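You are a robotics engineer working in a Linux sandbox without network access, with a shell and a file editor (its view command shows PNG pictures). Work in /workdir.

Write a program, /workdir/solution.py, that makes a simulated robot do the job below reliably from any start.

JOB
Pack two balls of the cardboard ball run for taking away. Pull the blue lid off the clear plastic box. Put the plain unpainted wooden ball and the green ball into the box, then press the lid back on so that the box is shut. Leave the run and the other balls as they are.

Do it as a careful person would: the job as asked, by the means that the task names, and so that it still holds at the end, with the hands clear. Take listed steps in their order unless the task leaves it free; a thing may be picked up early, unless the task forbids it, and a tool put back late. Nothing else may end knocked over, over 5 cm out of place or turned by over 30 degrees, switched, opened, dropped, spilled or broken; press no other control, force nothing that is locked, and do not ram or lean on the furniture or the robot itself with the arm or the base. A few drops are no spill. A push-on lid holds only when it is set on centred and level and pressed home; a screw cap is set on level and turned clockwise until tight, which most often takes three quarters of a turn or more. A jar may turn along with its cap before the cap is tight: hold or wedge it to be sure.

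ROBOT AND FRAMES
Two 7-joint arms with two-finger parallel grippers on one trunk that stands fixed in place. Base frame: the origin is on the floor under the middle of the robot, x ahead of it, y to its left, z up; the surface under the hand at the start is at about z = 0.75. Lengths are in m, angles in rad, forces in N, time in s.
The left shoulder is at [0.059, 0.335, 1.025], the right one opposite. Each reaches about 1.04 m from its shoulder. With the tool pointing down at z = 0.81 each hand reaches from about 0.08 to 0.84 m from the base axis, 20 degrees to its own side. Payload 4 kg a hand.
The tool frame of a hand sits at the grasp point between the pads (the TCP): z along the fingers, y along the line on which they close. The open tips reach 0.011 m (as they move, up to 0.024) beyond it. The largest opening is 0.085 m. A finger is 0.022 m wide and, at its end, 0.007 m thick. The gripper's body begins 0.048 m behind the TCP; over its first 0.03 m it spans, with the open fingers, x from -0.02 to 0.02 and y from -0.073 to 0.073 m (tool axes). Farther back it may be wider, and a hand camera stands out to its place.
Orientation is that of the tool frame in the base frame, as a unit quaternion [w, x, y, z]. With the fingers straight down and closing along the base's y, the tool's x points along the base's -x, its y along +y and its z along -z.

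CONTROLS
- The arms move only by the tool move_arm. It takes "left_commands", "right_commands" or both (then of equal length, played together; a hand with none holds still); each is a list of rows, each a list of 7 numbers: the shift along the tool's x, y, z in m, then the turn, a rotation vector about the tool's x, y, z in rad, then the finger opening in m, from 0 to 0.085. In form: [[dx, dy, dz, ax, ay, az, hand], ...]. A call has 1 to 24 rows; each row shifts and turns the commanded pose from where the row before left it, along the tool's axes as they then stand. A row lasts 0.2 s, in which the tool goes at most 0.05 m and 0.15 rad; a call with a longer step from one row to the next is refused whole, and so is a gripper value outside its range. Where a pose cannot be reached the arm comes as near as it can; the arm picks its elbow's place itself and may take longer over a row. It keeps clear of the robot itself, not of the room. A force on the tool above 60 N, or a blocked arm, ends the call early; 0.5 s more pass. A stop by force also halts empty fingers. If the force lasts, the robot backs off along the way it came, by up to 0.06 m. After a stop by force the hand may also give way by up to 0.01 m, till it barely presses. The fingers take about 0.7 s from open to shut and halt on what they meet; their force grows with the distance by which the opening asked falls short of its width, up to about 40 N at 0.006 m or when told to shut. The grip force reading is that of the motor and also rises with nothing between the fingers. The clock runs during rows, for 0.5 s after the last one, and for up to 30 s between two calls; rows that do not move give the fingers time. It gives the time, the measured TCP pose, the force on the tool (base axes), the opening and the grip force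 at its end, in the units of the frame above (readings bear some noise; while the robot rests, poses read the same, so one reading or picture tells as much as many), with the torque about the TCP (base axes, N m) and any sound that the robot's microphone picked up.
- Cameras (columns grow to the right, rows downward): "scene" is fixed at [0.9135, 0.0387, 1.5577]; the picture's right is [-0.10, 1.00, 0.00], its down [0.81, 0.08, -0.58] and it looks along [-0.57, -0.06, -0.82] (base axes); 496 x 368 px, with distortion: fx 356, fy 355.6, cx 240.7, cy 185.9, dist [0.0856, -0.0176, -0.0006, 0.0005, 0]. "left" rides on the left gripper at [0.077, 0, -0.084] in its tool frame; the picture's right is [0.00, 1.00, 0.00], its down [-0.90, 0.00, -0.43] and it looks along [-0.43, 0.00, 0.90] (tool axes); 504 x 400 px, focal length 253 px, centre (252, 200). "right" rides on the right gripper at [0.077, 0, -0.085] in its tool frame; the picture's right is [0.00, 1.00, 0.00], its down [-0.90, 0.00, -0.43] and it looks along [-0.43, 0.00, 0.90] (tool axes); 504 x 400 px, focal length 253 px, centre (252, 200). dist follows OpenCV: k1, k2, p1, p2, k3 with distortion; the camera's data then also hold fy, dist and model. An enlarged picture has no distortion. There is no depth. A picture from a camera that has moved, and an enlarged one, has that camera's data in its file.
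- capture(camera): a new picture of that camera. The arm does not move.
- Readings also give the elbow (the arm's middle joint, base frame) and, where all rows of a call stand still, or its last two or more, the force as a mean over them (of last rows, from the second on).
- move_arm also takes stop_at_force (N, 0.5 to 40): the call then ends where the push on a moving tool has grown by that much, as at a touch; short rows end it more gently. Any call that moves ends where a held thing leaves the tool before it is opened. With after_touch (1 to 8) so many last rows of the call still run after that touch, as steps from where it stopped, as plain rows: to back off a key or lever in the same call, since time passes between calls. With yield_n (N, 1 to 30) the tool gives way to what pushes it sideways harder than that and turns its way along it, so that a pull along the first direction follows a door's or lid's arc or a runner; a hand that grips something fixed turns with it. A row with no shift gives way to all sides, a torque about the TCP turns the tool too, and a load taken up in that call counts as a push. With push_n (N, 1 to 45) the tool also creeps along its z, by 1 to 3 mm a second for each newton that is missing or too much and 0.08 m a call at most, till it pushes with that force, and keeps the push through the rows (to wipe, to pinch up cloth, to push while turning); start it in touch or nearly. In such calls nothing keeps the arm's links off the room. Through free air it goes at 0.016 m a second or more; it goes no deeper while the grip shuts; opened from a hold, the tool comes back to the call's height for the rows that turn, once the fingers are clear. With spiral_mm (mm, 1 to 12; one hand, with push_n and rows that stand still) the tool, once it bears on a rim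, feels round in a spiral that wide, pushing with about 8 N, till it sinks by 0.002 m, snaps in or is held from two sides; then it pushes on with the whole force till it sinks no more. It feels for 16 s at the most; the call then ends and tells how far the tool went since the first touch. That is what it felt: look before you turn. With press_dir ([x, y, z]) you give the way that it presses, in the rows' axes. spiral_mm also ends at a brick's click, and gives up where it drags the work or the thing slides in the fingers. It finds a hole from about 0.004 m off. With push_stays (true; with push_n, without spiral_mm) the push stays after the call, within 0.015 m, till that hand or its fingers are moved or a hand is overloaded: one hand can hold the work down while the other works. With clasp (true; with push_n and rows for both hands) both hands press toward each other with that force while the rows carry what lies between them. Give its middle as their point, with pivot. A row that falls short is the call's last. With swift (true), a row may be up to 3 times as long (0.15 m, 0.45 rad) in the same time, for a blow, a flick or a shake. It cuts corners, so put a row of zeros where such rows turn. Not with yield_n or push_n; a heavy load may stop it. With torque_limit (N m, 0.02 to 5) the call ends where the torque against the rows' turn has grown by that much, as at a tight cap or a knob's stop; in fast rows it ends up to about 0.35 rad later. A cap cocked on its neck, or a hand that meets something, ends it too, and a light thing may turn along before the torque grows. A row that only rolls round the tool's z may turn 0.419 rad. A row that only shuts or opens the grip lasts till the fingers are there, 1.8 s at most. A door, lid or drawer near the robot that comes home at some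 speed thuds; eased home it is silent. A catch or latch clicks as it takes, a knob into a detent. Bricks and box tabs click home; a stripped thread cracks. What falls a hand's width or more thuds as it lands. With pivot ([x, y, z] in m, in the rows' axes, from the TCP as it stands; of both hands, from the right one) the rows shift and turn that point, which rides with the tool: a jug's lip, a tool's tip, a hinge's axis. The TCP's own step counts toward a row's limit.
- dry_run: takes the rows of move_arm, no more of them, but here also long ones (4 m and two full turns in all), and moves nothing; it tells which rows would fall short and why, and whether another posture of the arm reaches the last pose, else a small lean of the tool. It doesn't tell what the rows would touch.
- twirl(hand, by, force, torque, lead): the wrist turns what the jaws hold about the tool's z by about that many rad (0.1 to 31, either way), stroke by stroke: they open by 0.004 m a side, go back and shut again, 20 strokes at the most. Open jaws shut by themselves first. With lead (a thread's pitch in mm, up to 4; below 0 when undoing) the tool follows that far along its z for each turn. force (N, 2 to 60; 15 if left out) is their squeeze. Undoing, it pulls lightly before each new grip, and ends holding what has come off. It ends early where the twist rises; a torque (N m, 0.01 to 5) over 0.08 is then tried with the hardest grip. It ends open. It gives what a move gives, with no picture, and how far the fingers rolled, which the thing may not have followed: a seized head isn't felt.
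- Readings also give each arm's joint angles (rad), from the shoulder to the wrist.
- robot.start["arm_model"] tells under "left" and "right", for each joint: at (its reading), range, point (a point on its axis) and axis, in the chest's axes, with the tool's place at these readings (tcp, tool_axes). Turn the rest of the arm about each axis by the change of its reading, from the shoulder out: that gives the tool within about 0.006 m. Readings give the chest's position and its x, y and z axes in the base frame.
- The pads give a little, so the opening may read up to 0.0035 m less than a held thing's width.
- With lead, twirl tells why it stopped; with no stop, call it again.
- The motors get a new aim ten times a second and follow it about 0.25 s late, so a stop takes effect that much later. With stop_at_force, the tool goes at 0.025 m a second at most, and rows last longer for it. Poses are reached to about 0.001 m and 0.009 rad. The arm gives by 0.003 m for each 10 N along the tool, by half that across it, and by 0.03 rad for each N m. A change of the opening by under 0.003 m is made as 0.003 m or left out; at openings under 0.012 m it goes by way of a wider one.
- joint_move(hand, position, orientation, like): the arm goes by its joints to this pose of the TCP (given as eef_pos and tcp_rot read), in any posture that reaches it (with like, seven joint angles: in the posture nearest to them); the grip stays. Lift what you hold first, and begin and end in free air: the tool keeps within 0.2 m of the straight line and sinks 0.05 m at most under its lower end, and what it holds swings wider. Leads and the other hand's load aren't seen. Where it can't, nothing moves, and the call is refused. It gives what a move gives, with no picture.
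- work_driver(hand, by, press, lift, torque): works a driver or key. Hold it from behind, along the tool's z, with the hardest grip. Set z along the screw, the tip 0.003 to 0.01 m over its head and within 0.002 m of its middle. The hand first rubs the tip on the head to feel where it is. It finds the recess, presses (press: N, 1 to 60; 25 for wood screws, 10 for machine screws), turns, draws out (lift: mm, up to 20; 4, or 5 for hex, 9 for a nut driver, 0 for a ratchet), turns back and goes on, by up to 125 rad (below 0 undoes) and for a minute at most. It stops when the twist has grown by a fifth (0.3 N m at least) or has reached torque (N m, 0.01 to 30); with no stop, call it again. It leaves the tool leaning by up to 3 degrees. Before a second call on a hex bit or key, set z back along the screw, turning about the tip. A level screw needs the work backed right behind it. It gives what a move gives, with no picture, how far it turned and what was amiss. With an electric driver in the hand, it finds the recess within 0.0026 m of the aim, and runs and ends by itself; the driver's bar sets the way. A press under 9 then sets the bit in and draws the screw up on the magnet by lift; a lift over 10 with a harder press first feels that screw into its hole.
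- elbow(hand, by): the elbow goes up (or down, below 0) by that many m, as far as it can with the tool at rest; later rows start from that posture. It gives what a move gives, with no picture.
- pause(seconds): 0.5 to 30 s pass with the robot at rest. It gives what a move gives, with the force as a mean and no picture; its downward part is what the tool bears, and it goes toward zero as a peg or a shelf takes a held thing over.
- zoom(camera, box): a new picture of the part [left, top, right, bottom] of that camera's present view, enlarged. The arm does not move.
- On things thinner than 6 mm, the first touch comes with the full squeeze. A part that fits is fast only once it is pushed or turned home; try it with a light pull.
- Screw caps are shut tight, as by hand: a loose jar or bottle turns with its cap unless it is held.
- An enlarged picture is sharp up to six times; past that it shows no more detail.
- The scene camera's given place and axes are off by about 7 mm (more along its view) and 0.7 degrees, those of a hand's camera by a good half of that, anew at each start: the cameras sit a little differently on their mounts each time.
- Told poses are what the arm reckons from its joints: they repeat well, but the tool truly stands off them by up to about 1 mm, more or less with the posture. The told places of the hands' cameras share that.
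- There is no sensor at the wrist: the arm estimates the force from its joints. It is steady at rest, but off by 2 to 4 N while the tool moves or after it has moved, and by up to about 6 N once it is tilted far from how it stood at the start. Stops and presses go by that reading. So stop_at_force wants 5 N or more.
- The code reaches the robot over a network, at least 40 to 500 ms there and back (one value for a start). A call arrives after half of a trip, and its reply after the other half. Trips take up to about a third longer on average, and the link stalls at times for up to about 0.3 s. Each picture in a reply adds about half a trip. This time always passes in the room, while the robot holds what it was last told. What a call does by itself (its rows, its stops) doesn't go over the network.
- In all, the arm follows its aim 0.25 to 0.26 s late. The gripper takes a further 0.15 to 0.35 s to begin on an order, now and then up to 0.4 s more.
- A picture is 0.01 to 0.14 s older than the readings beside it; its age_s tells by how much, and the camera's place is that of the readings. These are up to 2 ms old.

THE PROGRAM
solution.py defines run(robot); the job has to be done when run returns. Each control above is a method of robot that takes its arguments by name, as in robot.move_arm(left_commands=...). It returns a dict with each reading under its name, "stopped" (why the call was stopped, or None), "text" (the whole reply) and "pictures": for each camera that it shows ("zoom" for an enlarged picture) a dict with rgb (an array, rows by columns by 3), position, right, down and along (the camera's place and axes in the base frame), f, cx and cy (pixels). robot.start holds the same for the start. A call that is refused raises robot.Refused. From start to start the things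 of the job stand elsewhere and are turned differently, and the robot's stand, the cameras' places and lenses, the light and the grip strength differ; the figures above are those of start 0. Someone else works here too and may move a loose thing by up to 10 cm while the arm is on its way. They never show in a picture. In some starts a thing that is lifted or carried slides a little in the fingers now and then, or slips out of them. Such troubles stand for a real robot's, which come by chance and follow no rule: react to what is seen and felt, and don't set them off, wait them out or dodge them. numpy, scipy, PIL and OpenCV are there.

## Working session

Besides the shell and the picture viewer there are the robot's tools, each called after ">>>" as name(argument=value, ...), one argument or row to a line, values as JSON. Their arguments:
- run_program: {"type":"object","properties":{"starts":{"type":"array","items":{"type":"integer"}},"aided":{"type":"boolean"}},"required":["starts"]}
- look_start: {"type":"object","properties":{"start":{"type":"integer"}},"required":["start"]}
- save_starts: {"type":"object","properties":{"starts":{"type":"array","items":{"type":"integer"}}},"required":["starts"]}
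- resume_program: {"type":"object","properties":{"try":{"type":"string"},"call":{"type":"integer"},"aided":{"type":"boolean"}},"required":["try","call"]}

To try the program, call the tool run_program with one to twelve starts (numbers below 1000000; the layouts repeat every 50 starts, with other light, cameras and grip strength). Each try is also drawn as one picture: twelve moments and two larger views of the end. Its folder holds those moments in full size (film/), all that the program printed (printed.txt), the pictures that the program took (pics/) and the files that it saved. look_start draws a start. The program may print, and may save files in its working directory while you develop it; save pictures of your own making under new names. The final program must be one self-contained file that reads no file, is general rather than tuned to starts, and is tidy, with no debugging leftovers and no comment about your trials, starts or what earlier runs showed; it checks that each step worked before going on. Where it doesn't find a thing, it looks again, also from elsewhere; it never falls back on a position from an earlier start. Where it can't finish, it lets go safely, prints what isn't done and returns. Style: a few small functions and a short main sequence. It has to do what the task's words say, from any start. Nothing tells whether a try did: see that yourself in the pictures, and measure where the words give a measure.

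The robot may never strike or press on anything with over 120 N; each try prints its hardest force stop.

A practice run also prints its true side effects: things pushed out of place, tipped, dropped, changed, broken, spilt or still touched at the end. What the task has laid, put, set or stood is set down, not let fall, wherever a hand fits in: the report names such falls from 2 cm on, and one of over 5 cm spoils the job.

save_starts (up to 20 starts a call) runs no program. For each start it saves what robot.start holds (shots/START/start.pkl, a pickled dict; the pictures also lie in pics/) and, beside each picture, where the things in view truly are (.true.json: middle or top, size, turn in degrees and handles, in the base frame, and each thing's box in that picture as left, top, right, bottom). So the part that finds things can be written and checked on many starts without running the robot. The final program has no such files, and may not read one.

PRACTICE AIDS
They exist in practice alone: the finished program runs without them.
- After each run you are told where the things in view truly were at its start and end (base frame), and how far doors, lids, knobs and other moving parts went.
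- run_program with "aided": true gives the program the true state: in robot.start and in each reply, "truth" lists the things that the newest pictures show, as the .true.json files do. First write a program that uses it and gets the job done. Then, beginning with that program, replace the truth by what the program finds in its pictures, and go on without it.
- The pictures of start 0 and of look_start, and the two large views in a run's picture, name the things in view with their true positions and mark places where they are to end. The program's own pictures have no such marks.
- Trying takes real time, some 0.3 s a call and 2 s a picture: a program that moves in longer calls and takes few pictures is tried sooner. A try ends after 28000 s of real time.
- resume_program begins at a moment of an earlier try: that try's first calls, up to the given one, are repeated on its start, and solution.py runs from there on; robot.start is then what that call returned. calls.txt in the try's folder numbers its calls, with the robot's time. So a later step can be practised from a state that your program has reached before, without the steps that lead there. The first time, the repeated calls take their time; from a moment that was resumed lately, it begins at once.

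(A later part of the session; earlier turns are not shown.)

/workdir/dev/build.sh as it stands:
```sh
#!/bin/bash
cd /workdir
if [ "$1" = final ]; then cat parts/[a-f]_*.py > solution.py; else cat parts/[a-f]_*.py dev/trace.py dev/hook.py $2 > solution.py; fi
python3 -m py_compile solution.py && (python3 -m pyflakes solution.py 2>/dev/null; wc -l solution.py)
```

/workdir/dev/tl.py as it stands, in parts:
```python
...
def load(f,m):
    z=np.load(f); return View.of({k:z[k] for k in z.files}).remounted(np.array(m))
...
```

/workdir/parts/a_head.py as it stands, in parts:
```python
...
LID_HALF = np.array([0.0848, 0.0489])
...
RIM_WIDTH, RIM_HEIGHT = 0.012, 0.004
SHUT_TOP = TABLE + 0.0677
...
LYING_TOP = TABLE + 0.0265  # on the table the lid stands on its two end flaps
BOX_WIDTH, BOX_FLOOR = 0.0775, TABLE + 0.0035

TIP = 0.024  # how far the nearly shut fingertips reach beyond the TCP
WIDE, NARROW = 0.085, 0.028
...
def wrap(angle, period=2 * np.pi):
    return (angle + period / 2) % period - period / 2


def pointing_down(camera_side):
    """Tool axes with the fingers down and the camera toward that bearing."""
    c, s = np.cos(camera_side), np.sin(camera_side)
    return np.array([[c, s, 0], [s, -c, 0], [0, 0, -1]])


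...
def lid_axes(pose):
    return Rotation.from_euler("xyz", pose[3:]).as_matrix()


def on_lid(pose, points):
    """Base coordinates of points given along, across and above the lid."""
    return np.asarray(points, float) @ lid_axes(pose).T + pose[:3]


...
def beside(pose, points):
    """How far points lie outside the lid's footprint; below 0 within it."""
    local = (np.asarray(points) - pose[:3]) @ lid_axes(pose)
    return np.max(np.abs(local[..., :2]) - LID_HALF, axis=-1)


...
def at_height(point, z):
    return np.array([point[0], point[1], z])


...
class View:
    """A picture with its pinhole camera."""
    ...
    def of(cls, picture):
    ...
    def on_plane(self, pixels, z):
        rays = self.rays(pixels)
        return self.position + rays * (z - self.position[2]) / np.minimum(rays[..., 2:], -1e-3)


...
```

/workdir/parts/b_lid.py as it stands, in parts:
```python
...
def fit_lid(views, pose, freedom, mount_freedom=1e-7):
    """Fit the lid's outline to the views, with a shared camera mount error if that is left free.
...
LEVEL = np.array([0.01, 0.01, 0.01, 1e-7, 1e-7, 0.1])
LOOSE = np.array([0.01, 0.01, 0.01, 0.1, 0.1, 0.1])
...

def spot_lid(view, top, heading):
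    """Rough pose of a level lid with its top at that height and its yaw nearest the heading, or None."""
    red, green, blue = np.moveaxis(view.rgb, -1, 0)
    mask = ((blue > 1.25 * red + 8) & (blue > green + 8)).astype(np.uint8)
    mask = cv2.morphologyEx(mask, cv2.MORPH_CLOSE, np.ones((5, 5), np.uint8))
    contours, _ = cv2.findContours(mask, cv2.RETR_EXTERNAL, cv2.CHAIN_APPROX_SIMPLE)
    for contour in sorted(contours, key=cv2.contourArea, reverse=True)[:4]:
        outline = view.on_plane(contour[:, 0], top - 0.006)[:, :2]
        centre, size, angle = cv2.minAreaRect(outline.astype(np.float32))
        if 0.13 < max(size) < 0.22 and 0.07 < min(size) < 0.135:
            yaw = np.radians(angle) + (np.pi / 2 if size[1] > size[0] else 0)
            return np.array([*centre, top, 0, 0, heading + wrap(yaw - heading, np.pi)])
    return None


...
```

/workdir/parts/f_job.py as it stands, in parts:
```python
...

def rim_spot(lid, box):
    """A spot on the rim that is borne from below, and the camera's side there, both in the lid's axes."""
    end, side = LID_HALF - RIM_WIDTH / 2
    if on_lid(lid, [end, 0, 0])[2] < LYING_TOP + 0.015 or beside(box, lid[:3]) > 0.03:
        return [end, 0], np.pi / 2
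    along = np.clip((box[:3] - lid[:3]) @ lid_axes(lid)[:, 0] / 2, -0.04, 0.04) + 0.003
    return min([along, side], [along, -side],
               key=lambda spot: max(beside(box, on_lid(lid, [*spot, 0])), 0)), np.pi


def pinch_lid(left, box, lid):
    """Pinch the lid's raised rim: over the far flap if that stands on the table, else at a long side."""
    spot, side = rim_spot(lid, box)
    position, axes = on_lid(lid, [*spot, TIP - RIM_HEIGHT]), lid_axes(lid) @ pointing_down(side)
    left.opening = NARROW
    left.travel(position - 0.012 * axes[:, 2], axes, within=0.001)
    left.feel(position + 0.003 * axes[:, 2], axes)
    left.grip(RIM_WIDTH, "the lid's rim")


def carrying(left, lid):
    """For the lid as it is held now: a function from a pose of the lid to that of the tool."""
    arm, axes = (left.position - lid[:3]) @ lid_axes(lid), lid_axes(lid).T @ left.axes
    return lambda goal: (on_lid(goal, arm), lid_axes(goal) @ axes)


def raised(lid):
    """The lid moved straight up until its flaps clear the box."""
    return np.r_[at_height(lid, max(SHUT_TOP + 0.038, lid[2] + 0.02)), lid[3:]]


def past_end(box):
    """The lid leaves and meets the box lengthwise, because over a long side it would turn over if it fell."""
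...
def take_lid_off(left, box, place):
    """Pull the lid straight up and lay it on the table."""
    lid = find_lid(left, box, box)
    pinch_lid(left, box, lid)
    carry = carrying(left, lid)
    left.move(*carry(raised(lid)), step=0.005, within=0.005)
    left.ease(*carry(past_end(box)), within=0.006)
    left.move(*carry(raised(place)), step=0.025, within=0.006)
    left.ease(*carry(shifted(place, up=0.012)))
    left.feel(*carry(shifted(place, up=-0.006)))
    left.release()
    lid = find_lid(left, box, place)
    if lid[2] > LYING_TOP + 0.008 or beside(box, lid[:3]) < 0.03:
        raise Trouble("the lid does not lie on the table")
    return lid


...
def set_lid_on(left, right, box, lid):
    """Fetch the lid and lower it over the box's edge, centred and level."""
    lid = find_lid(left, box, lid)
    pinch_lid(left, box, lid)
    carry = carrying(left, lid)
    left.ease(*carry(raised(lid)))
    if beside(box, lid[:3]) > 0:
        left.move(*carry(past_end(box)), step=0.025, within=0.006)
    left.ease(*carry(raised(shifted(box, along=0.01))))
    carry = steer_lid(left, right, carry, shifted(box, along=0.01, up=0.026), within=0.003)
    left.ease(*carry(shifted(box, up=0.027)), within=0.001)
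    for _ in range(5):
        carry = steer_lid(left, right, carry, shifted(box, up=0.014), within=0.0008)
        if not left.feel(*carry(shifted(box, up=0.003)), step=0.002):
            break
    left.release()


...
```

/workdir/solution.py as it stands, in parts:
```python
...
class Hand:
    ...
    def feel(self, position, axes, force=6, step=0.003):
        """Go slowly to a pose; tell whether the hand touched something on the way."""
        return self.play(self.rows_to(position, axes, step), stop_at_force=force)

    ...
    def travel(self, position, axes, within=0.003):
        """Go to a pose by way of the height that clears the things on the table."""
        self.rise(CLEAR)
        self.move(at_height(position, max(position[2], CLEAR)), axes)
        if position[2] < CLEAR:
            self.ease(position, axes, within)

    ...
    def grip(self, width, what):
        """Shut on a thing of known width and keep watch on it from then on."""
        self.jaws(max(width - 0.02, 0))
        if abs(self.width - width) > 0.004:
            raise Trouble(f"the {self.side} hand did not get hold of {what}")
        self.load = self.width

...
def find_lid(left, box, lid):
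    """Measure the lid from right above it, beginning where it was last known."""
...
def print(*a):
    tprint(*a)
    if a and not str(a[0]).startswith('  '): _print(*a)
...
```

View /workdir/view/a.png

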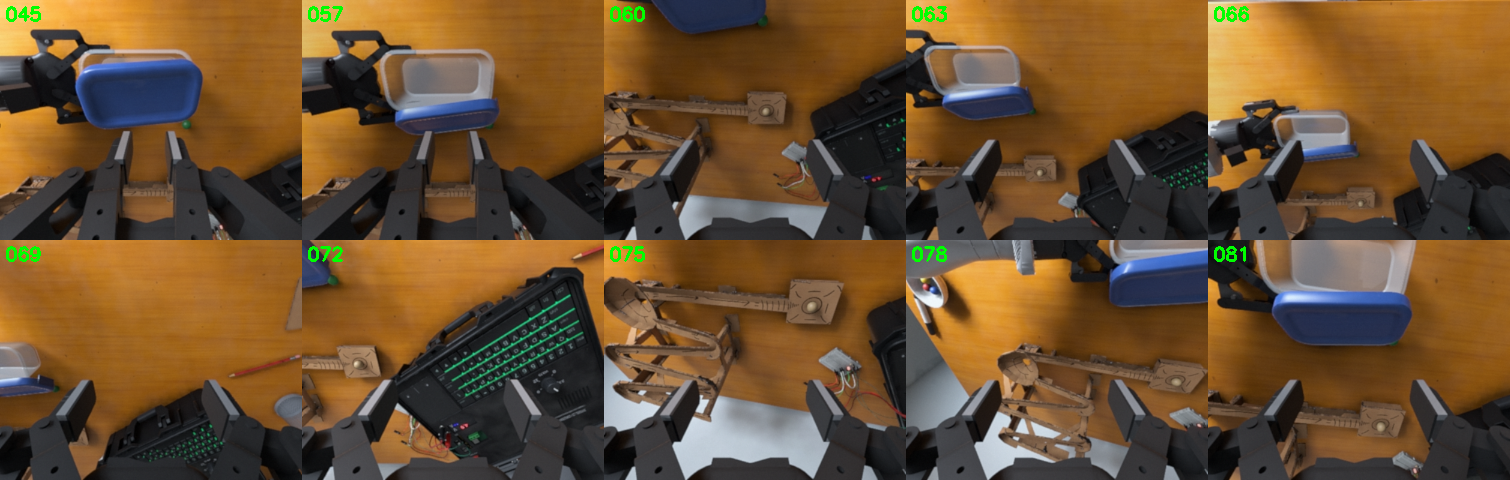

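```bash
cd /workdir; python3 - <<'EOF'
p='/workdir/parts/b_lid.py'; s=open(p).read()
old=s[s.index('def spot_lid('):]
new='''def spot_lid(view, top, heading, roll=0.0):
    """Rough pose of the lid, given its height and roll, with the yaw nearest the heading; or None."""
    red, green, blue = np.moveaxis(view.rgb, -1, 0)
    mask = ((blue > 1.25 * red + 8) & (blue > green + 8)).astype(np.uint8)
    mask = cv2.morphologyEx(mask, cv2.MORPH_CLOSE, np.ones((5, 5), np.uint8))
    contours, _ = cv2.findContours(mask, cv2.RETR_EXTERNAL, cv2.CHAIN_APPROX_SIMPLE)
    for contour in sorted(contours, key=cv2.contourArea, reverse=True)[:4]:
        outline = view.on_plane(contour[:, 0], top - 0.006)[:, :2]
        centre, size, angle = cv2.minAreaRect(outline.astype(np.float32))
        if 0.13 < max(size) < 0.22 and (0.04 if roll else 0.07) < min(size) < 0.135:
            yaw = np.radians(angle) + (np.pi / 2 if size[1] > size[0] else 0)
            return np.array([*centre, top, roll, 0, heading + wrap(yaw - heading, np.pi)])
    return None


def see_lid(view, heading):
    """The lid's pose, whether it lies on the box or on the table or leans between them; or None."""
    leaning = (SHUT_TOP + LYING_TOP) / 2
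    for ways in ([(SHUT_TOP, 0), (LYING_TOP, 0)], [(SHUT_TOP, 0), (leaning, 0.7), (leaning, -0.7)]):
        guesses = (spot_lid(view, top, heading, roll) for top, roll in ways)
        fits = [fit_lid([view], guess, LOOSE) for guess in guesses if guess is not None]
        pose, _, support = max(fits, key=lambda fit: fit[2], default=(None, None, 0))
        if support > 0.7:
            break
    if support < 0.4:
        return None
    if np.abs(pose[3:5]).max() < 0.06:
        pose = fit_lid([view], pose * [1, 1, 1, 0, 0, 1], LEVEL)[0]
    return pose


'''
new=new.replace('''    for ways in ([(SHUT_TOP, 0), (LYING_TOP, 0)], [(SHUT_TOP, 0), (leaning, 0.7), (leaning, -0.7)]):
        guesses = (spot_lid(view, top, heading, roll) for top, roll in ways)
        fits = [fit_lid([view], guess, LOOSE) for guess in guesses if guess is not None]
        pose, _, support = max(fits, key=lambda fit: fit[2], default=(None, None, 0))
        if support > 0.7:
            break
''','''    guesses = (spot_lid(view, top, heading, roll)
               for top, roll in ((SHUT_TOP, 0), (LYING_TOP, 0), (leaning, 0.7), (leaning, -0.7)))
    fits = [fit_lid([view], guess, LOOSE) for guess in guesses if guess is not None]
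    pose, _, support = max(fits, key=lambda fit: fit[2], default=(None, None, 0))
''')
s=s.replace(old,new); open(p,'w').write(s)

p='/workdir/parts/f_job.py'; s=open(p).read()
old=s[s.index('def rim_spot('):s.index('def carrying(')]
new='''def rim_spot(lid, box):
    """Where to pinch the lid's raised rim, and the camera's side there, both in the lid's axes.

    That is the high side of a lid that leans sideways. Any other is taken where it is borne
    from below: over its far flap on the table, or at a long side over the box.
    """
    end, side = LID_HALF - RIM_WIDTH / 2
    along = np.clip((box[:3] - lid[:3]) @ lid_axes(lid)[:, 0] / 2, -0.04, 0.04) + 0.003
    if abs(lid[3]) > ASKEW:
        return [along, np.sign(lid[3]) * side], np.pi
    if on_lid(lid, [end, 0, 0])[2] < LYING_TOP + 0.015 or beside(box, lid[:3]) > 0.03:
        return [end, 0], np.pi / 2
    return min([along, side], [along, -side],
               key=lambda spot: max(beside(box, on_lid(lid, [*spot, 0])), 0)), np.pi


def pinch_lid(left, box, lid):
    """Pinch the lid's rim and give the lid's pose in the fingers, which right it if it leans sideways."""
    spot, side = rim_spot(lid, box)
    righting = np.clip(lid[3], -0.45, 0.45) if abs(lid[3]) > ASKEW else 0
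    held = lid - [0, 0, 0, righting, 0, 0]
    inner_foot = [spot[0], spot[1] - np.sign(righting) * RIM_WIDTH / 2, -RIM_HEIGHT]
    held[:3] += on_lid(lid, inner_foot) - on_lid(held, inner_foot)
    position, axes = on_lid(held, [*spot, TIP - RIM_HEIGHT]), lid_axes(held) @ pointing_down(side)
    left.opening = NARROW
    left.travel(position - 0.012 * axes[:, 2], axes, within=0.001)
    left.feel(position + (0.001 if righting else 0.003) * axes[:, 2], axes)
    left.grip(RIM_WIDTH, "the lid's rim")
    return held


'''
s=s.replace(old,new)
s=s.replace('''    return np.r_[at_height(lid, max(SHUT_TOP + 0.038, lid[2] + 0.02)), lid[3:]]''','''    return np.r_[at_height(lid, SHUT_TOP + 0.038 + np.abs(lid[3:5]) @ LID_HALF[::-1]), lid[3:]]''')
s=s.replace('''    lid = find_lid(left, box, box)
    pinch_lid(left, box, lid)
''','''    lid = pinch_lid(left, box, find_lid(left, box, box))
''')
s=s.replace('''    lid = find_lid(left, box, lid)
    pinch_lid(left, box, lid)
''','''    lid = pinch_lid(left, box, find_lid(left, box, lid))
''')
open(p,'w').write(s)
p='/workdir/parts/a_head.py'; s=open(p).read()
s=s.replace('''BOX_WIDTH, BOX_FLOOR''','''ASKEW = 0.08  # rad of roll from which a lid counts as leaning sideways
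BOX_WIDTH, BOX_FLOOR''')
open(p,'w').write(s)
EOF
dev/build.sh final; cat > dev/t23.py <<'EOF'
import sys,glob,time,json,numpy as np
sys.path.insert(0,'.')
from solution import *
np.set_printoptions(suppress=True,precision=3)
for f in sorted(glob.glob('runs/035_start26/data/*left_left.npz'))[2:13]:
    d=dict(np.load(f)); t=time.time(); r=see_lid(View.of(d),1.57); print(f[-17:],r,round(time.time()-t,2))
for n in range(30):
    for f in glob.glob(f'shots/{n}/pics/000_scene.true.json'):
        j=json.load(open(f)); j=j if isinstance(j,list) else j.get('things',j)
        print(n,*[t['centre'][:2] for t in j if t['name']=='lid'],end='; ')
EOF
python3 dev/t23.py
```

```text
781 solution.py
030_left_left.npz [ 0.445 -0.153  0.816  0.     0.     1.567] 0.38
045_left_left.npz [ 0.466 -0.143  0.827  0.253  0.12   1.622] 0.21
057_left_left.npz None 0.21
060_left_left.npz None 0.19
063_left_left.npz [ 0.521 -0.137  0.798  0.778 -0.007  1.703] 0.16
066_left_left.npz None 0.01
069_left_left.npz None 0.16
072_left_left.npz None 0.01
075_left_left.npz None 0.01
078_left_left.npz [ 0.512 -0.142  0.751 -1.096 -0.007  1.706] 0.22
081_left_left.npz [ 0.525 -0.138  0.794  0.744 -0.011  1.7  ] 0.23
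0 [0.45, -0.1]; 1 [0.5, -0.05]; 2 [0.45, -0.1]; 3 [0.45, -0.1]; 4 [0.45, -0.1]; 5 [0.45, -0.15]; 6 [0.45, -0.1]; 7 [0.45, -0.1]; 8 [0.45, -0.15]; 9 [0.45, -0.15]; 10 [0.45, -0.1]; 11; 12; 13 [0.45, -0.15]; 14 [0.45, -0.05]; 15 [0.5, -0.1]; 16 [0.45, -0.1]; 17 [0.45, -0.1]; 18 [0.45, -0.1]; 19 [0.5, -0.05]; 20 [0.45, -0.05]; 21 [0.5, -0.1]; 22 [0.5, -0.05]; 23 [0.45, -0.05]; 24 [0.45, -0.05]; 25 [0.45, -0.1]; 26 [0.45, -0.15]; 27; 28 [0.5, -0.1]; 29 [0.45, -0.05]; 
```

```bash
cd /workdir; ls; ls dev parts; wc -l parts/*; ls runs | tail -30
```

```text
__pycache__
dev
parts
pics
runs
shots
solution.py
start0
view
dev:
build.sh
col.py
data.py
drop.py
dsum.py
e1.py
e10.py
e11.py
e12.py
e13.py
e14.py
e15.py
e16.py
e17.py
e2.py
e3.py
e4.py
e5.py
e6.py
e7.py
e8.py
e9.py
hook.py
lib.py
mont.py
npz.py
shape.py
short.sh
sum.py
t20.py
t21.py
t22.py
t23.py
tb.py
tc.py
tl.py
tools_summ.py
top.py
trace.py
tt.py
tv.py
tz.py
tzz.py
vis.py

parts:
a_head.py
b_lid.py
c_ball.py
d_hand.py
e_find.py
f_job.py
  140 parts/a_head.py
  104 parts/b_lid.py
   79 parts/c_ball.py
  121 parts/d_hand.py
   67 parts/e_find.py
  270 parts/f_job.py
  781 total
026_start9
027_start15
027_start20
027_start21
027_start7
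028_start0
028_start15
028_start18
028_start20
029_start18
030_start18
031_start18
032_start18
033_start2
033_start22
033_start23
033_start24
034_start25
034_start26
034_start27
035_start22
035_start23
035_start24
035_start25
035_start26
035_start27
035_start28
035_start29
035_start50
035_start52
```

```bash
cd /workdir; cat parts/a_head.py parts/b_lid.py
```

```text
"""Pack the wooden and the green ball into the clear box and shut it.

The right hand holds the box by one end. The left hand pinches the lid's rim,
pulls it off, lays it aside, puts the balls in, and presses the lid back on.
"""
from contextlib import suppress
from dataclasses import dataclass

import cv2
import numpy as np
from scipy.ndimage import gaussian_filter1d, map_coordinates
from scipy.optimize import least_squares
from scipy.spatial.transform import Rotation

# Sizes of the things, in m. A lid pose is [x, y, z of the rim's top, roll, pitch, yaw].
TABLE = 0.75
BALL = 0.0095
LID_HALF = np.array([0.0848, 0.0489])
LID_CORNER, LID_HEIGHT, LID_BEVEL = 0.0295, 0.0167, 0.004
RIM_WIDTH, RIM_HEIGHT = 0.012, 0.004
SHUT_TOP = TABLE + 0.0677
LID_TRAVEL = 0.0012  # from resting on the box to snapped home
LYING_TOP = TABLE + 0.0265  # on the table the lid stands on its two end flaps
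ASKEW = 0.08  # rad of roll from which a lid counts as leaning sideways
BOX_WIDTH, BOX_FLOOR = 0.0775, TABLE + 0.0035

TIP = 0.024  # how far the nearly shut fingertips reach beyond the TCP
WIDE, NARROW = 0.085, 0.028
CLEAR, HIGH = TABLE + 0.15, TABLE + 0.26  # heights of the TCP for travelling and for searching
LEFT_SHOULDER = np.array([0.059, 0.335, 1.025])
WRIST_REACH, HAND_LENGTH = 0.705, 0.31
HOME = {"left": np.array([0.43, 0.25, 1.1]), "right": np.array([0.43, -0.22, 1.1])}
EASY_POSTURE = [-0.2, 0.35, -0.8, 1.4, 0.25, 1.5, 2.5]  # leaves the wrist room for the turns of this job
UP = np.array([0.0, 0.0, 1.0])
TRIES = 8


class Trouble(Exception):
    """A step could not be done."""


# ---------------------------------------------------------------- geometry

def wrap(angle, period=2 * np.pi):
    return (angle + period / 2) % period - period / 2


def pointing_down(camera_side):
    """Tool axes with the fingers down and the camera toward that bearing."""
    c, s = np.cos(camera_side), np.sin(camera_side)
    return np.array([[c, s, 0], [s, -c, 0], [0, 0, -1]])


def bearing(vector):
    return np.arctan2(vector[1], vector[0])


def reaching(position, camera_side):
    """Left tool axes at that position: fingers down, leaning outward only as far as reach demands."""
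    across = np.cross(position - LEFT_SHOULDER, UP)
    for lean in np.radians(np.arange(0, 45)):
        turn = Rotation.from_rotvec(lean * across / np.linalg.norm(across)).as_matrix()
        if np.linalg.norm(position + HAND_LENGTH * turn[:, 2] - LEFT_SHOULDER) < WRIST_REACH:
            break
    return turn @ pointing_down(camera_side)


def lid_axes(pose):
    return Rotation.from_euler("xyz", pose[3:]).as_matrix()


def on_lid(pose, points):
    """Base coordinates of points given along, across and above the lid."""
    return np.asarray(points, float) @ lid_axes(pose).T + pose[:3]


def shifted(pose, along=0.0, across=0.0, up=0.0):
    return np.r_[on_lid(pose, [along, across, up]), pose[3:]]


def beside(pose, points):
    """How far points lie outside the lid's footprint; below 0 within it."""
    local = (np.asarray(points) - pose[:3]) @ lid_axes(pose)
    return np.max(np.abs(local[..., :2]) - LID_HALF, axis=-1)


def misalignment(pose, other):
    """Roughly how far a lid's ends are from lying plumb above the other lid's."""
    return max(np.abs(pose - other)[:2].max(), LID_HALF[0] * np.abs(pose - other)[3:].max())


def at_height(point, z):
    return np.array([point[0], point[1], z])


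@dataclass
class View:
    """A picture with its pinhole camera."""
    rgb: np.ndarray
    position: np.ndarray
    axes: np.ndarray
    f: float
    centre: np.ndarray

    @classmethod
    def of(cls, picture):
        rgb, f = np.ascontiguousarray(picture["rgb"]), float(picture["f"])
        cx, cy = picture["cx"], picture["cy"]
        if picture.get("dist") is not None:
            lens = np.array([[f, 0, cx], [0, picture.get("fy", f), cy], [0, 0, 1]])
            ideal = np.array([[f, 0, cx], [0, f, cy], [0, 0, 1]])
            rgb = cv2.undistort(rgb, lens, np.array(picture["dist"], float), None, ideal)
        axes = np.column_stack([picture[k] for k in ("right", "down", "along")])
        return cls(rgb.astype(np.float32), np.array(picture["position"], float), axes, f,
                   np.array([cx, cy]) - 0.5)

    def remounted(self, error):
        """The view with its camera shifted and turned by six numbers in its own axes."""
        return View(self.rgb, self.position + self.axes @ error[:3],
                    self.axes @ Rotation.from_rotvec(error[3:]).as_matrix(), self.f, self.centre)

    def project(self, points):
        local = (np.asarray(points) - self.position) @ self.axes
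        return local[..., :2] / np.maximum(local[..., 2:], 1e-3) * self.f + self.centre

    def rays(self, pixels):
        flat = (np.asarray(pixels, float) - self.centre) / self.f
        rays = np.concatenate([flat, np.ones_like(flat[..., :1])], -1) @ self.axes.T
        return rays / np.linalg.norm(rays, axis=-1, keepdims=True)

    def on_plane(self, pixels, z):
        rays = self.rays(pixels)
        return self.position + rays * (z - self.position[2]) / np.minimum(rays[..., 2:], -1e-3)


def sample(image, pixels):
    """Values of a one-channel image at fractional pixels; NaN outside it."""
    return map_coordinates(image, [pixels[..., 1], pixels[..., 0]], order=1, cval=np.nan)


# ---------------------------------------------------------------- seeing the lid

def lid_shape():
    """Points on the lid's skirt and bevel, whose hull is its outline from any side."""
    levels = [(0.0, -LID_HEIGHT)] + [(LID_BEVEL * (1 - np.cos(a)), LID_BEVEL * (np.sin(a) - 1))
                                     for a in np.linspace(0, np.pi / 2, 4)]
    points = []
    for inset, z in levels:
        for k, signs in enumerate([(1, 1), (-1, 1), (-1, -1), (1, -1)]):
            for a in np.linspace(k, k + 1, 7) * np.pi / 2:
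                arc = (LID_CORNER - inset) * np.array([np.cos(a), np.sin(a)])
                points.append([*((LID_HALF - LID_CORNER) * signs + arc), z])
    return np.array(points)


LID_SHAPE = lid_shape()
OUTLINE_SAMPLES = 160


def lid_edges(view, pose, reach):
    """Points of the lid's outline, the blue edge found within reach (px) of each, and its normal."""
    pixels = view.project(on_lid(pose, LID_SHAPE))
    hull = cv2.convexHull(pixels.astype(np.float32), returnPoints=False)[:, 0]
    sides = pixels[np.roll(hull, -1)] - pixels[hull]
    lengths = np.linalg.norm(sides, axis=1) + 1e-9
    ends = np.cumsum(lengths)
    along = np.linspace(0, ends[-1], OUTLINE_SAMPLES, endpoint=False)
    k = np.searchsorted(ends, along, side="right")
    share = (1 - (ends[k] - along) / lengths[k])[:, None]
    points = LID_SHAPE[hull[k]] * (1 - share) + LID_SHAPE[np.roll(hull, -1)[k]] * share
    normals = sides[k][:, ::-1] * [1, -1] / lengths[k][:, None]
    guess = view.project(on_lid(pose, points))

    steps = np.arange(-reach - 4, reach + 4.1, 0.5)
    blue = sample(view.rgb[..., 2] - view.rgb[..., 0], guess[:, None] + normals[:, None] * steps[:, None])
    slope = -gaussian_filter1d(np.nan_to_num(blue), 2, axis=1, order=1)
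    i, j = np.arange(len(guess)), np.argmax(slope[:, 8:-8], axis=1) + 8
    before, peak, after = slope[i, j - 1], slope[i, j], slope[i, j + 1]
    offset = steps[j] + 0.25 * np.clip((after - before) / (2 * peak - before - after + 1e-9), -2, 2)
    flap = (np.abs(points[:, 1]) < 0.033) & (np.abs(points[:, 0]) > 0.08) & (points[:, 2] < -0.008)
    inside, outside = blue[i, j - 8], blue[i, j + 8]
    good = (inside > 5) & (outside < np.minimum(5, inside - 20)) & (peak > 3) & ~flap
    return points[good], (guess + normals * offset[:, None])[good], normals[good]


def fit_lid(views, pose, freedom, mount_freedom=1e-7):
    """Fit the lid's outline to the views, with a shared camera mount error if that is left free.

    The freedoms are the expected sizes of the corrections. Gives the pose, the mount
    error and the share of the outline that the worst view bears out.
    """
    spread = np.r_[freedom, np.broadcast_to(mount_freedom, 6)]
    start, x = np.r_[pose, np.zeros(6)], np.zeros(12)

    def misses(x, edges):
        state = start + x * spread
        return [((view.remounted(state[6:]).project(on_lid(state[:6], points)) - found) * normals).sum(1)
                for view, (points, found, normals) in zip(views, edges)]

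    for reach in (24, 12, 6, 3):
        state = start + x * spread
        edges = [lid_edges(view.remounted(state[6:]), state[:6], reach) for view in views]
        x = least_squares(lambda x: np.concatenate(misses(x, edges) + [x]), x,
                          loss="soft_l1", f_scale=0.7, max_nfev=20).x
    state = start + x * spread
    support = min(np.sum(np.abs(miss) < 1.5) for miss in misses(x, edges)) / OUTLINE_SAMPLES
    return state[:6], state[6:], support


LYING = np.array([0.02, 0.02, 1e-7, 1e-7, 1e-7, 0.2])
LEVEL = np.array([0.01, 0.01, 0.01, 1e-7, 1e-7, 0.1])
LOOSE = np.array([0.01, 0.01, 0.01, 0.1, 0.1, 0.1])
MOUNT = np.array([0.003, 0.003, 0.006, 0.002, 0.002, 0.001])


def spot_lid(view, top, heading, roll=0.0):
    """Rough pose of the lid, given its height and roll, with the yaw nearest the heading; or None."""
    red, green, blue = np.moveaxis(view.rgb, -1, 0)
    mask = ((blue > 1.25 * red + 8) & (blue > green + 8)).astype(np.uint8)
    mask = cv2.morphologyEx(mask, cv2.MORPH_CLOSE, np.ones((5, 5), np.uint8))
    contours, _ = cv2.findContours(mask, cv2.RETR_EXTERNAL, cv2.CHAIN_APPROX_SIMPLE)
    for contour in sorted(contours, key=cv2.contourArea, reverse=True)[:4]:
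        outline = view.on_plane(contour[:, 0], top - 0.006)[:, :2]
        centre, size, angle = cv2.minAreaRect(outline.astype(np.float32))
        if 0.13 < max(size) < 0.22 and (0.04 if roll else 0.07) < min(size) < 0.135:
            yaw = np.radians(angle) + (np.pi / 2 if size[1] > size[0] else 0)
            return np.array([*centre, top, roll, 0, heading + wrap(yaw - heading, np.pi)])
    return None


def see_lid(view, heading):
    """The lid's pose, whether it lies on the box or on the table or leans between them; or None."""
    leaning = (SHUT_TOP + LYING_TOP) / 2
    guesses = (spot_lid(view, top, heading, roll)
               for top, roll in ((SHUT_TOP, 0), (LYING_TOP, 0), (leaning, 0.7), (leaning, -0.7)))
    fits = [fit_lid([view], guess, LOOSE) for guess in guesses if guess is not None]
    pose, _, support = max(fits, key=lambda fit: fit[2], default=(None, None, 0))
    if support < 0.4:
        return None
    if np.abs(pose[3:5]).max() < 0.06:
        pose = fit_lid([view], pose * [1, 1, 1, 0, 0, 1], LEVEL)[0]
    return pose
```

```bash
cd /workdir; cat parts/c_ball.py parts/d_hand.py parts/e_find.py
```

```text
# ---------------------------------------------------------------- seeing the balls and the bare table

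def is_wooden(red, green, blue):
    return (green > 0.68 * red) & (green < 1.02 * red) & (blue > 0.5 * green) & (blue < 0.9 * green) & (red > 45)


def is_green(red, green, blue):
    return (green > 1.15 * red + 3) & (green > 1.15 * blue + 3)


def is_table(red, green, blue):
    return (red > 1.6 * blue + 5) & (red > green) | (green > 215) & (red > blue + 10)


BALL_COLOURS = {"wooden ball": is_wooden, "green ball": is_green}


def pick(image, pixels):
    """Values of a three-channel image at rows of fractional pixels, channel first."""
    parts = np.array_split(pixels.astype(np.float32), len(pixels) // 30000 + 1)
    return np.moveaxis(np.concatenate([cv2.remap(image, part, None, cv2.INTER_LINEAR) for part in parts]), -1, 0)


def clutter(views, points):
    """Share of a grid of points on the table that none of the views shows bare."""
    return np.mean(~np.any([is_table(*pick(view.rgb, view.project(points))) for view in views], axis=0))


def circles(view, centres, scale, count):
    """Pixels round each ball's middle, at that share of its outline's radius."""
    rays = centres - view.position
    first = np.cross(view.axes[:, 1], rays)
    second = np.cross(rays, first)
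    first, second = (v[:, None] / np.linalg.norm(v, axis=1)[:, None, None] for v in (first, second))
    angles = np.linspace(0, 2 * np.pi, count, endpoint=False)[:, None]
    return view.project(centres[:, None] + scale * BALL * (np.cos(angles) * first + np.sin(angles) * second))


def ball_scores(view, centres, name, blur, count):
    """From 0 to 1 for each centre: is there a ball's outline round it, filled with that ball's colour?"""
    red, green, blue = np.moveaxis(cv2.GaussianBlur(np.log(view.rgb + 15), (0, 0), blur), -1, 0)
    tints = np.float32(blur) * np.dstack([green, 3 * (green - red), 1.5 * (blue - green)])
    outline = circles(view, centres, 1.0, count)
    down, right = (pick(slope, outline) for slope in np.gradient(tints, axis=(0, 1)))
    tangent = np.moveaxis(np.roll(outline, 1, axis=1) - np.roll(outline, -1, axis=1), -1, 0)
    u, v = tangent / np.linalg.norm(tangent, axis=0)
    across, along = np.linalg.norm(right * v - down * u, axis=0), np.linalg.norm(right * u + down * v, axis=0)
    edges = np.maximum(across - 1.5 * along, 0)
    inside = np.concatenate([circles(view, centres, scale, 8) for scale in (0.35, 0.7)], axis=1)
    filled = BALL_COLOURS[name](*pick(view.rgb, inside)).mean(axis=1)
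    return (edges / (edges + 0.02)).mean(axis=1) * np.minimum(filled / 0.7, 1)


def spot_balls(view, name):
    """Rough places, best first, of round things of that ball's size and colour."""
    rows, columns = np.nonzero(BALL_COLOURS[name](*cv2.split(cv2.blur(view.rgb, (5, 5)))))
    centres = view.on_plane(np.column_stack([columns, rows]), TABLE + 2 * BALL)
    centres = centres[np.linalg.norm(centres - view.position, axis=1) < view.f * BALL / 4]
    if not len(centres):
        return []
    scores, found = ball_scores(view, centres, name, 1.0, 20), []
    while len(found) < 3 and scores.max() > 0.55:
        found.append(centres[scores.argmax()])
        scores[np.linalg.norm(centres - found[-1], axis=1) < 2 * BALL] = 0
    return found


def fit_ball(view, centre, name):
    """The ball's middle from its outline in an enlarged view, and how well it shows there."""
    for step, count in ((0.0005, 15), (0.00015, 5), (0.00005, 5)):
        grid = np.mgrid[-count:count + 1, -count:count + 1, -5:6].reshape(3, -1).T
        ray = centre - view.position
        farther = 1 + grid[:, 2:] * step / BALL / 2
        centres = view.position + (ray + step * grid[:, :2] @ view.axes.T[:2]) * farther
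        scores = ball_scores(view, centres, name, max(1.5, 0.7 * step * view.f / np.linalg.norm(ray)), 48)
        centre = centres[scores.argmax()]
    return centre, scores.max()


# ---------------------------------------------------------------- the hands

class Hand:
    """One arm with its gripper and camera."""

    def __init__(self, robot, side):
        self.robot, self.side = robot, side
        self.opening, self.load = WIDE, 0.0
        self.mount = np.zeros(6)
        self.sounds = ""
        self.take(robot.start)

    def take(self, reply):
        """Note a reply's readings and sounds; tell whether the call was stopped."""
        self.position = np.array(reply[self.side + "_eef_pos"], float)
        self.axes = Rotation.from_quat(np.roll(reply[self.side + "_tcp_rot"], -1)).as_matrix()
        self.width = reply[self.side + "_grip_width"]
        self.sounds += " ".join(line for line in reply["text"].splitlines() if line.startswith("heard"))
        if self.width < self.load - 0.006:
            self.load = 0.0
            raise Trouble(f"the {self.side} hand lost what it held")
        return bool(reply["stopped"])

    def play(self, rows, **options):
        for first in range(0, len(rows), 24):
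            commands = [[*map(float, row), float(self.opening)] for row in rows[first:first + 24]]
            if self.take(self.robot.move_arm(**{self.side + "_commands": commands}, **options)):
                return True
        return False

    def rows_to(self, position, axes, step):
        """Equal rows along the straight line from the present pose."""
        shift = (position - self.position) @ self.axes
        turn = Rotation.from_matrix(self.axes.T @ axes).as_rotvec()
        count = int(max(np.linalg.norm(shift) / step, np.linalg.norm(turn) / 0.12)) + 1
        return [np.r_[shift @ Rotation.from_rotvec(turn * k / count).as_matrix(), turn] / count
                for k in range(count)]

    def move(self, position, axes, step=0.03, within=0.003):
        """Go to a pose through free air, correcting until it is reached."""
        for _ in range(4):
            stopped = self.play(self.rows_to(position, axes, step))
            miss = np.linalg.norm(position - self.position)
            turn = Rotation.from_matrix(self.axes.T @ axes).magnitude()
            if miss < within and turn < 8 * within or stopped and miss > 0.01:
                break
        if miss > 0.01 or turn > 0.08:
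            raise Trouble(f"the {self.side} hand did not get to {np.round(position, 3)}")

    def feel(self, position, axes, force=6, step=0.003):
        """Go slowly to a pose; tell whether the hand touched something on the way."""
        return self.play(self.rows_to(position, axes, step), stop_at_force=force)

    def ease(self, position, axes, within=0.003):
        """Go to a pose close to things, giving up where a touch is felt twice."""
        if all(self.feel(position, axes, force=10, step=0.005) for _ in range(2)):
            raise Trouble(f"something is in the {self.side} hand's way")
        if np.linalg.norm(position - self.position) > within:
            self.move(position, axes, within=within)

    def go_home(self):
        """Go high above the table, into the easy posture where the joints find a way there."""
        try:
            self.take(self.robot.joint_move(hand=self.side, position=HOME[self.side].tolist(),
                                            orientation=[0, 0, 1, 0], like=EASY_POSTURE))
        except self.robot.Refused:
            self.travel(HOME[self.side], pointing_down(np.pi))

    def rise(self, z):
        if self.position[2] < z - 0.005:
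            self.move(at_height(self.position, z), self.axes, step=0.02, within=0.006)

    def travel(self, position, axes, within=0.003):
        """Go to a pose by way of the height that clears the things on the table."""
        self.rise(CLEAR)
        self.move(at_height(position, max(position[2], CLEAR)), axes)
        if position[2] < CLEAR:
            self.ease(position, axes, within)

    def jaws(self, opening):
        self.opening, self.load = opening, 0.0
        self.play([np.zeros(6)])

    def grip(self, width, what):
        """Shut on a thing of known width and keep watch on it from then on."""
        self.jaws(max(width - 0.02, 0))
        if abs(self.width - width) > 0.004:
            raise Trouble(f"the {self.side} hand did not get hold of {what}")
        self.load = self.width

    def let_go(self):
        """Set down what is held, open and draw back."""
        if self.load:
            with suppress(Trouble):
                self.feel(at_height(self.position, TABLE + TIP - 0.003), self.axes)
        self.release()

    def release(self):
        if self.opening < max(self.width, NARROW) - 0.003:
            self.jaws(np.clip(self.width + 0.012, NARROW, WIDE))
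        if self.position[2] < CLEAR - 0.01:
            self.move(self.position - 0.07 * self.axes[:, 2], self.axes, step=0.015, within=0.02)
        self.rise(CLEAR)

    def settle(self):
        self.take(self.robot.pause(seconds=0.5))

    def look(self):
        self.settle()
        reply = self.robot.capture(camera=self.side)
        return View.of(reply["pictures"][self.side]).remounted(self.mount)

    def look_closer(self, view, point):
        """An enlarged view of the part of the present view around a point."""
        size = np.array(view.rgb.shape[1::-1])
        half = np.round(size / 10)
        corner = np.clip(np.round(view.project(point)) - half, 0, size - 2 * half)
        reply = self.robot.zoom(camera=self.side, box=[int(v) for v in (*corner, *(corner + 2 * half))])
        return View.of(reply["pictures"]["zoom"]).remounted(self.mount)


# ---------------------------------------------------------------- finding things

SEARCH_PLACES = [(0.18, 0.1), (0.03, 0.15), (-0.1, 0.1), (-0.08, 0.35), (0.18, 0.33), (0.24, 0.05), (0.1, -0.1)]


def search(hand, centre, see, what):
    """Look from where the hand is, then from above places round the centre, till `see` finds the thing."""
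    outward = 1 if hand.side == "left" else -1
    for place in [None] + SEARCH_PLACES:
        if place:
            hand.opening = WIDE
            position = at_height(centre[:2] + np.multiply(place, [1, outward]), HIGH)
            hand.travel(position, reaching(position, np.pi) if outward > 0 else pointing_down(np.pi))
        found = see(hand.look())
        if found is not None:
            return found
    raise Trouble(f"{what} is nowhere to be seen")


def over_lid(lid):
    """The pose from which a hand's camera has the whole lid in view."""
    return at_height(on_lid(lid, [0.02, -0.025, 0]), lid[2] + 0.13), pointing_down(lid[5] + np.pi / 2)


def find_lid(left, box, lid):
    """Measure the lid from right above it, beginning where it was last known."""
    for _ in range(4):
        left.travel(*over_lid(lid))
        lid = search(left, box, lambda view: see_lid(view, box[5]), "the lid")
        if np.linalg.norm(over_lid(lid)[0] - left.position) < 0.025:
            return lid
    raise Trouble("the lid does not keep its place")


def watch_lid(right, expected):
    """The lid's pose on or over the box as the holding hand sees it, or None if it is not about there."""
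    pose, _, support = fit_lid([right.look()], expected, LOOSE)
    return pose if support > 0.25 else None


def find_ball(left, box, name):
    def see(view):
        for rough in spot_balls(view, name):
            ball, score = fit_ball(left.look_closer(view, rough), rough, name)
            if score > 0.72 and abs(ball[2] - rough[2]) < 0.035:
                return view.on_plane(view.project(ball), max(ball[2], TABLE + BALL))
        return None

    return search(left, box, see, "the " + name)


def calibrate(hand, poses, heading):
    """Correct the hand camera's mount from views of the shut lid; give the lid's pose and the views."""
    hand.mount, views = np.zeros(6), []
    for pose in poses:
        hand.travel(*pose)
        views.append(hand.look())
    rough = spot_lid(views[0], SHUT_TOP, heading)
    if rough is None:
        raise Trouble("the lid is out of sight")
    lid, mount, support = fit_lid(views, rough, LYING, MOUNT)
    if support < 0.5 or np.abs(mount[:2]).max() > 0.015:
        raise Trouble("the views of the lid disagree")
    hand.mount = mount
    return lid, [view.remounted(mount) for view in views]
```

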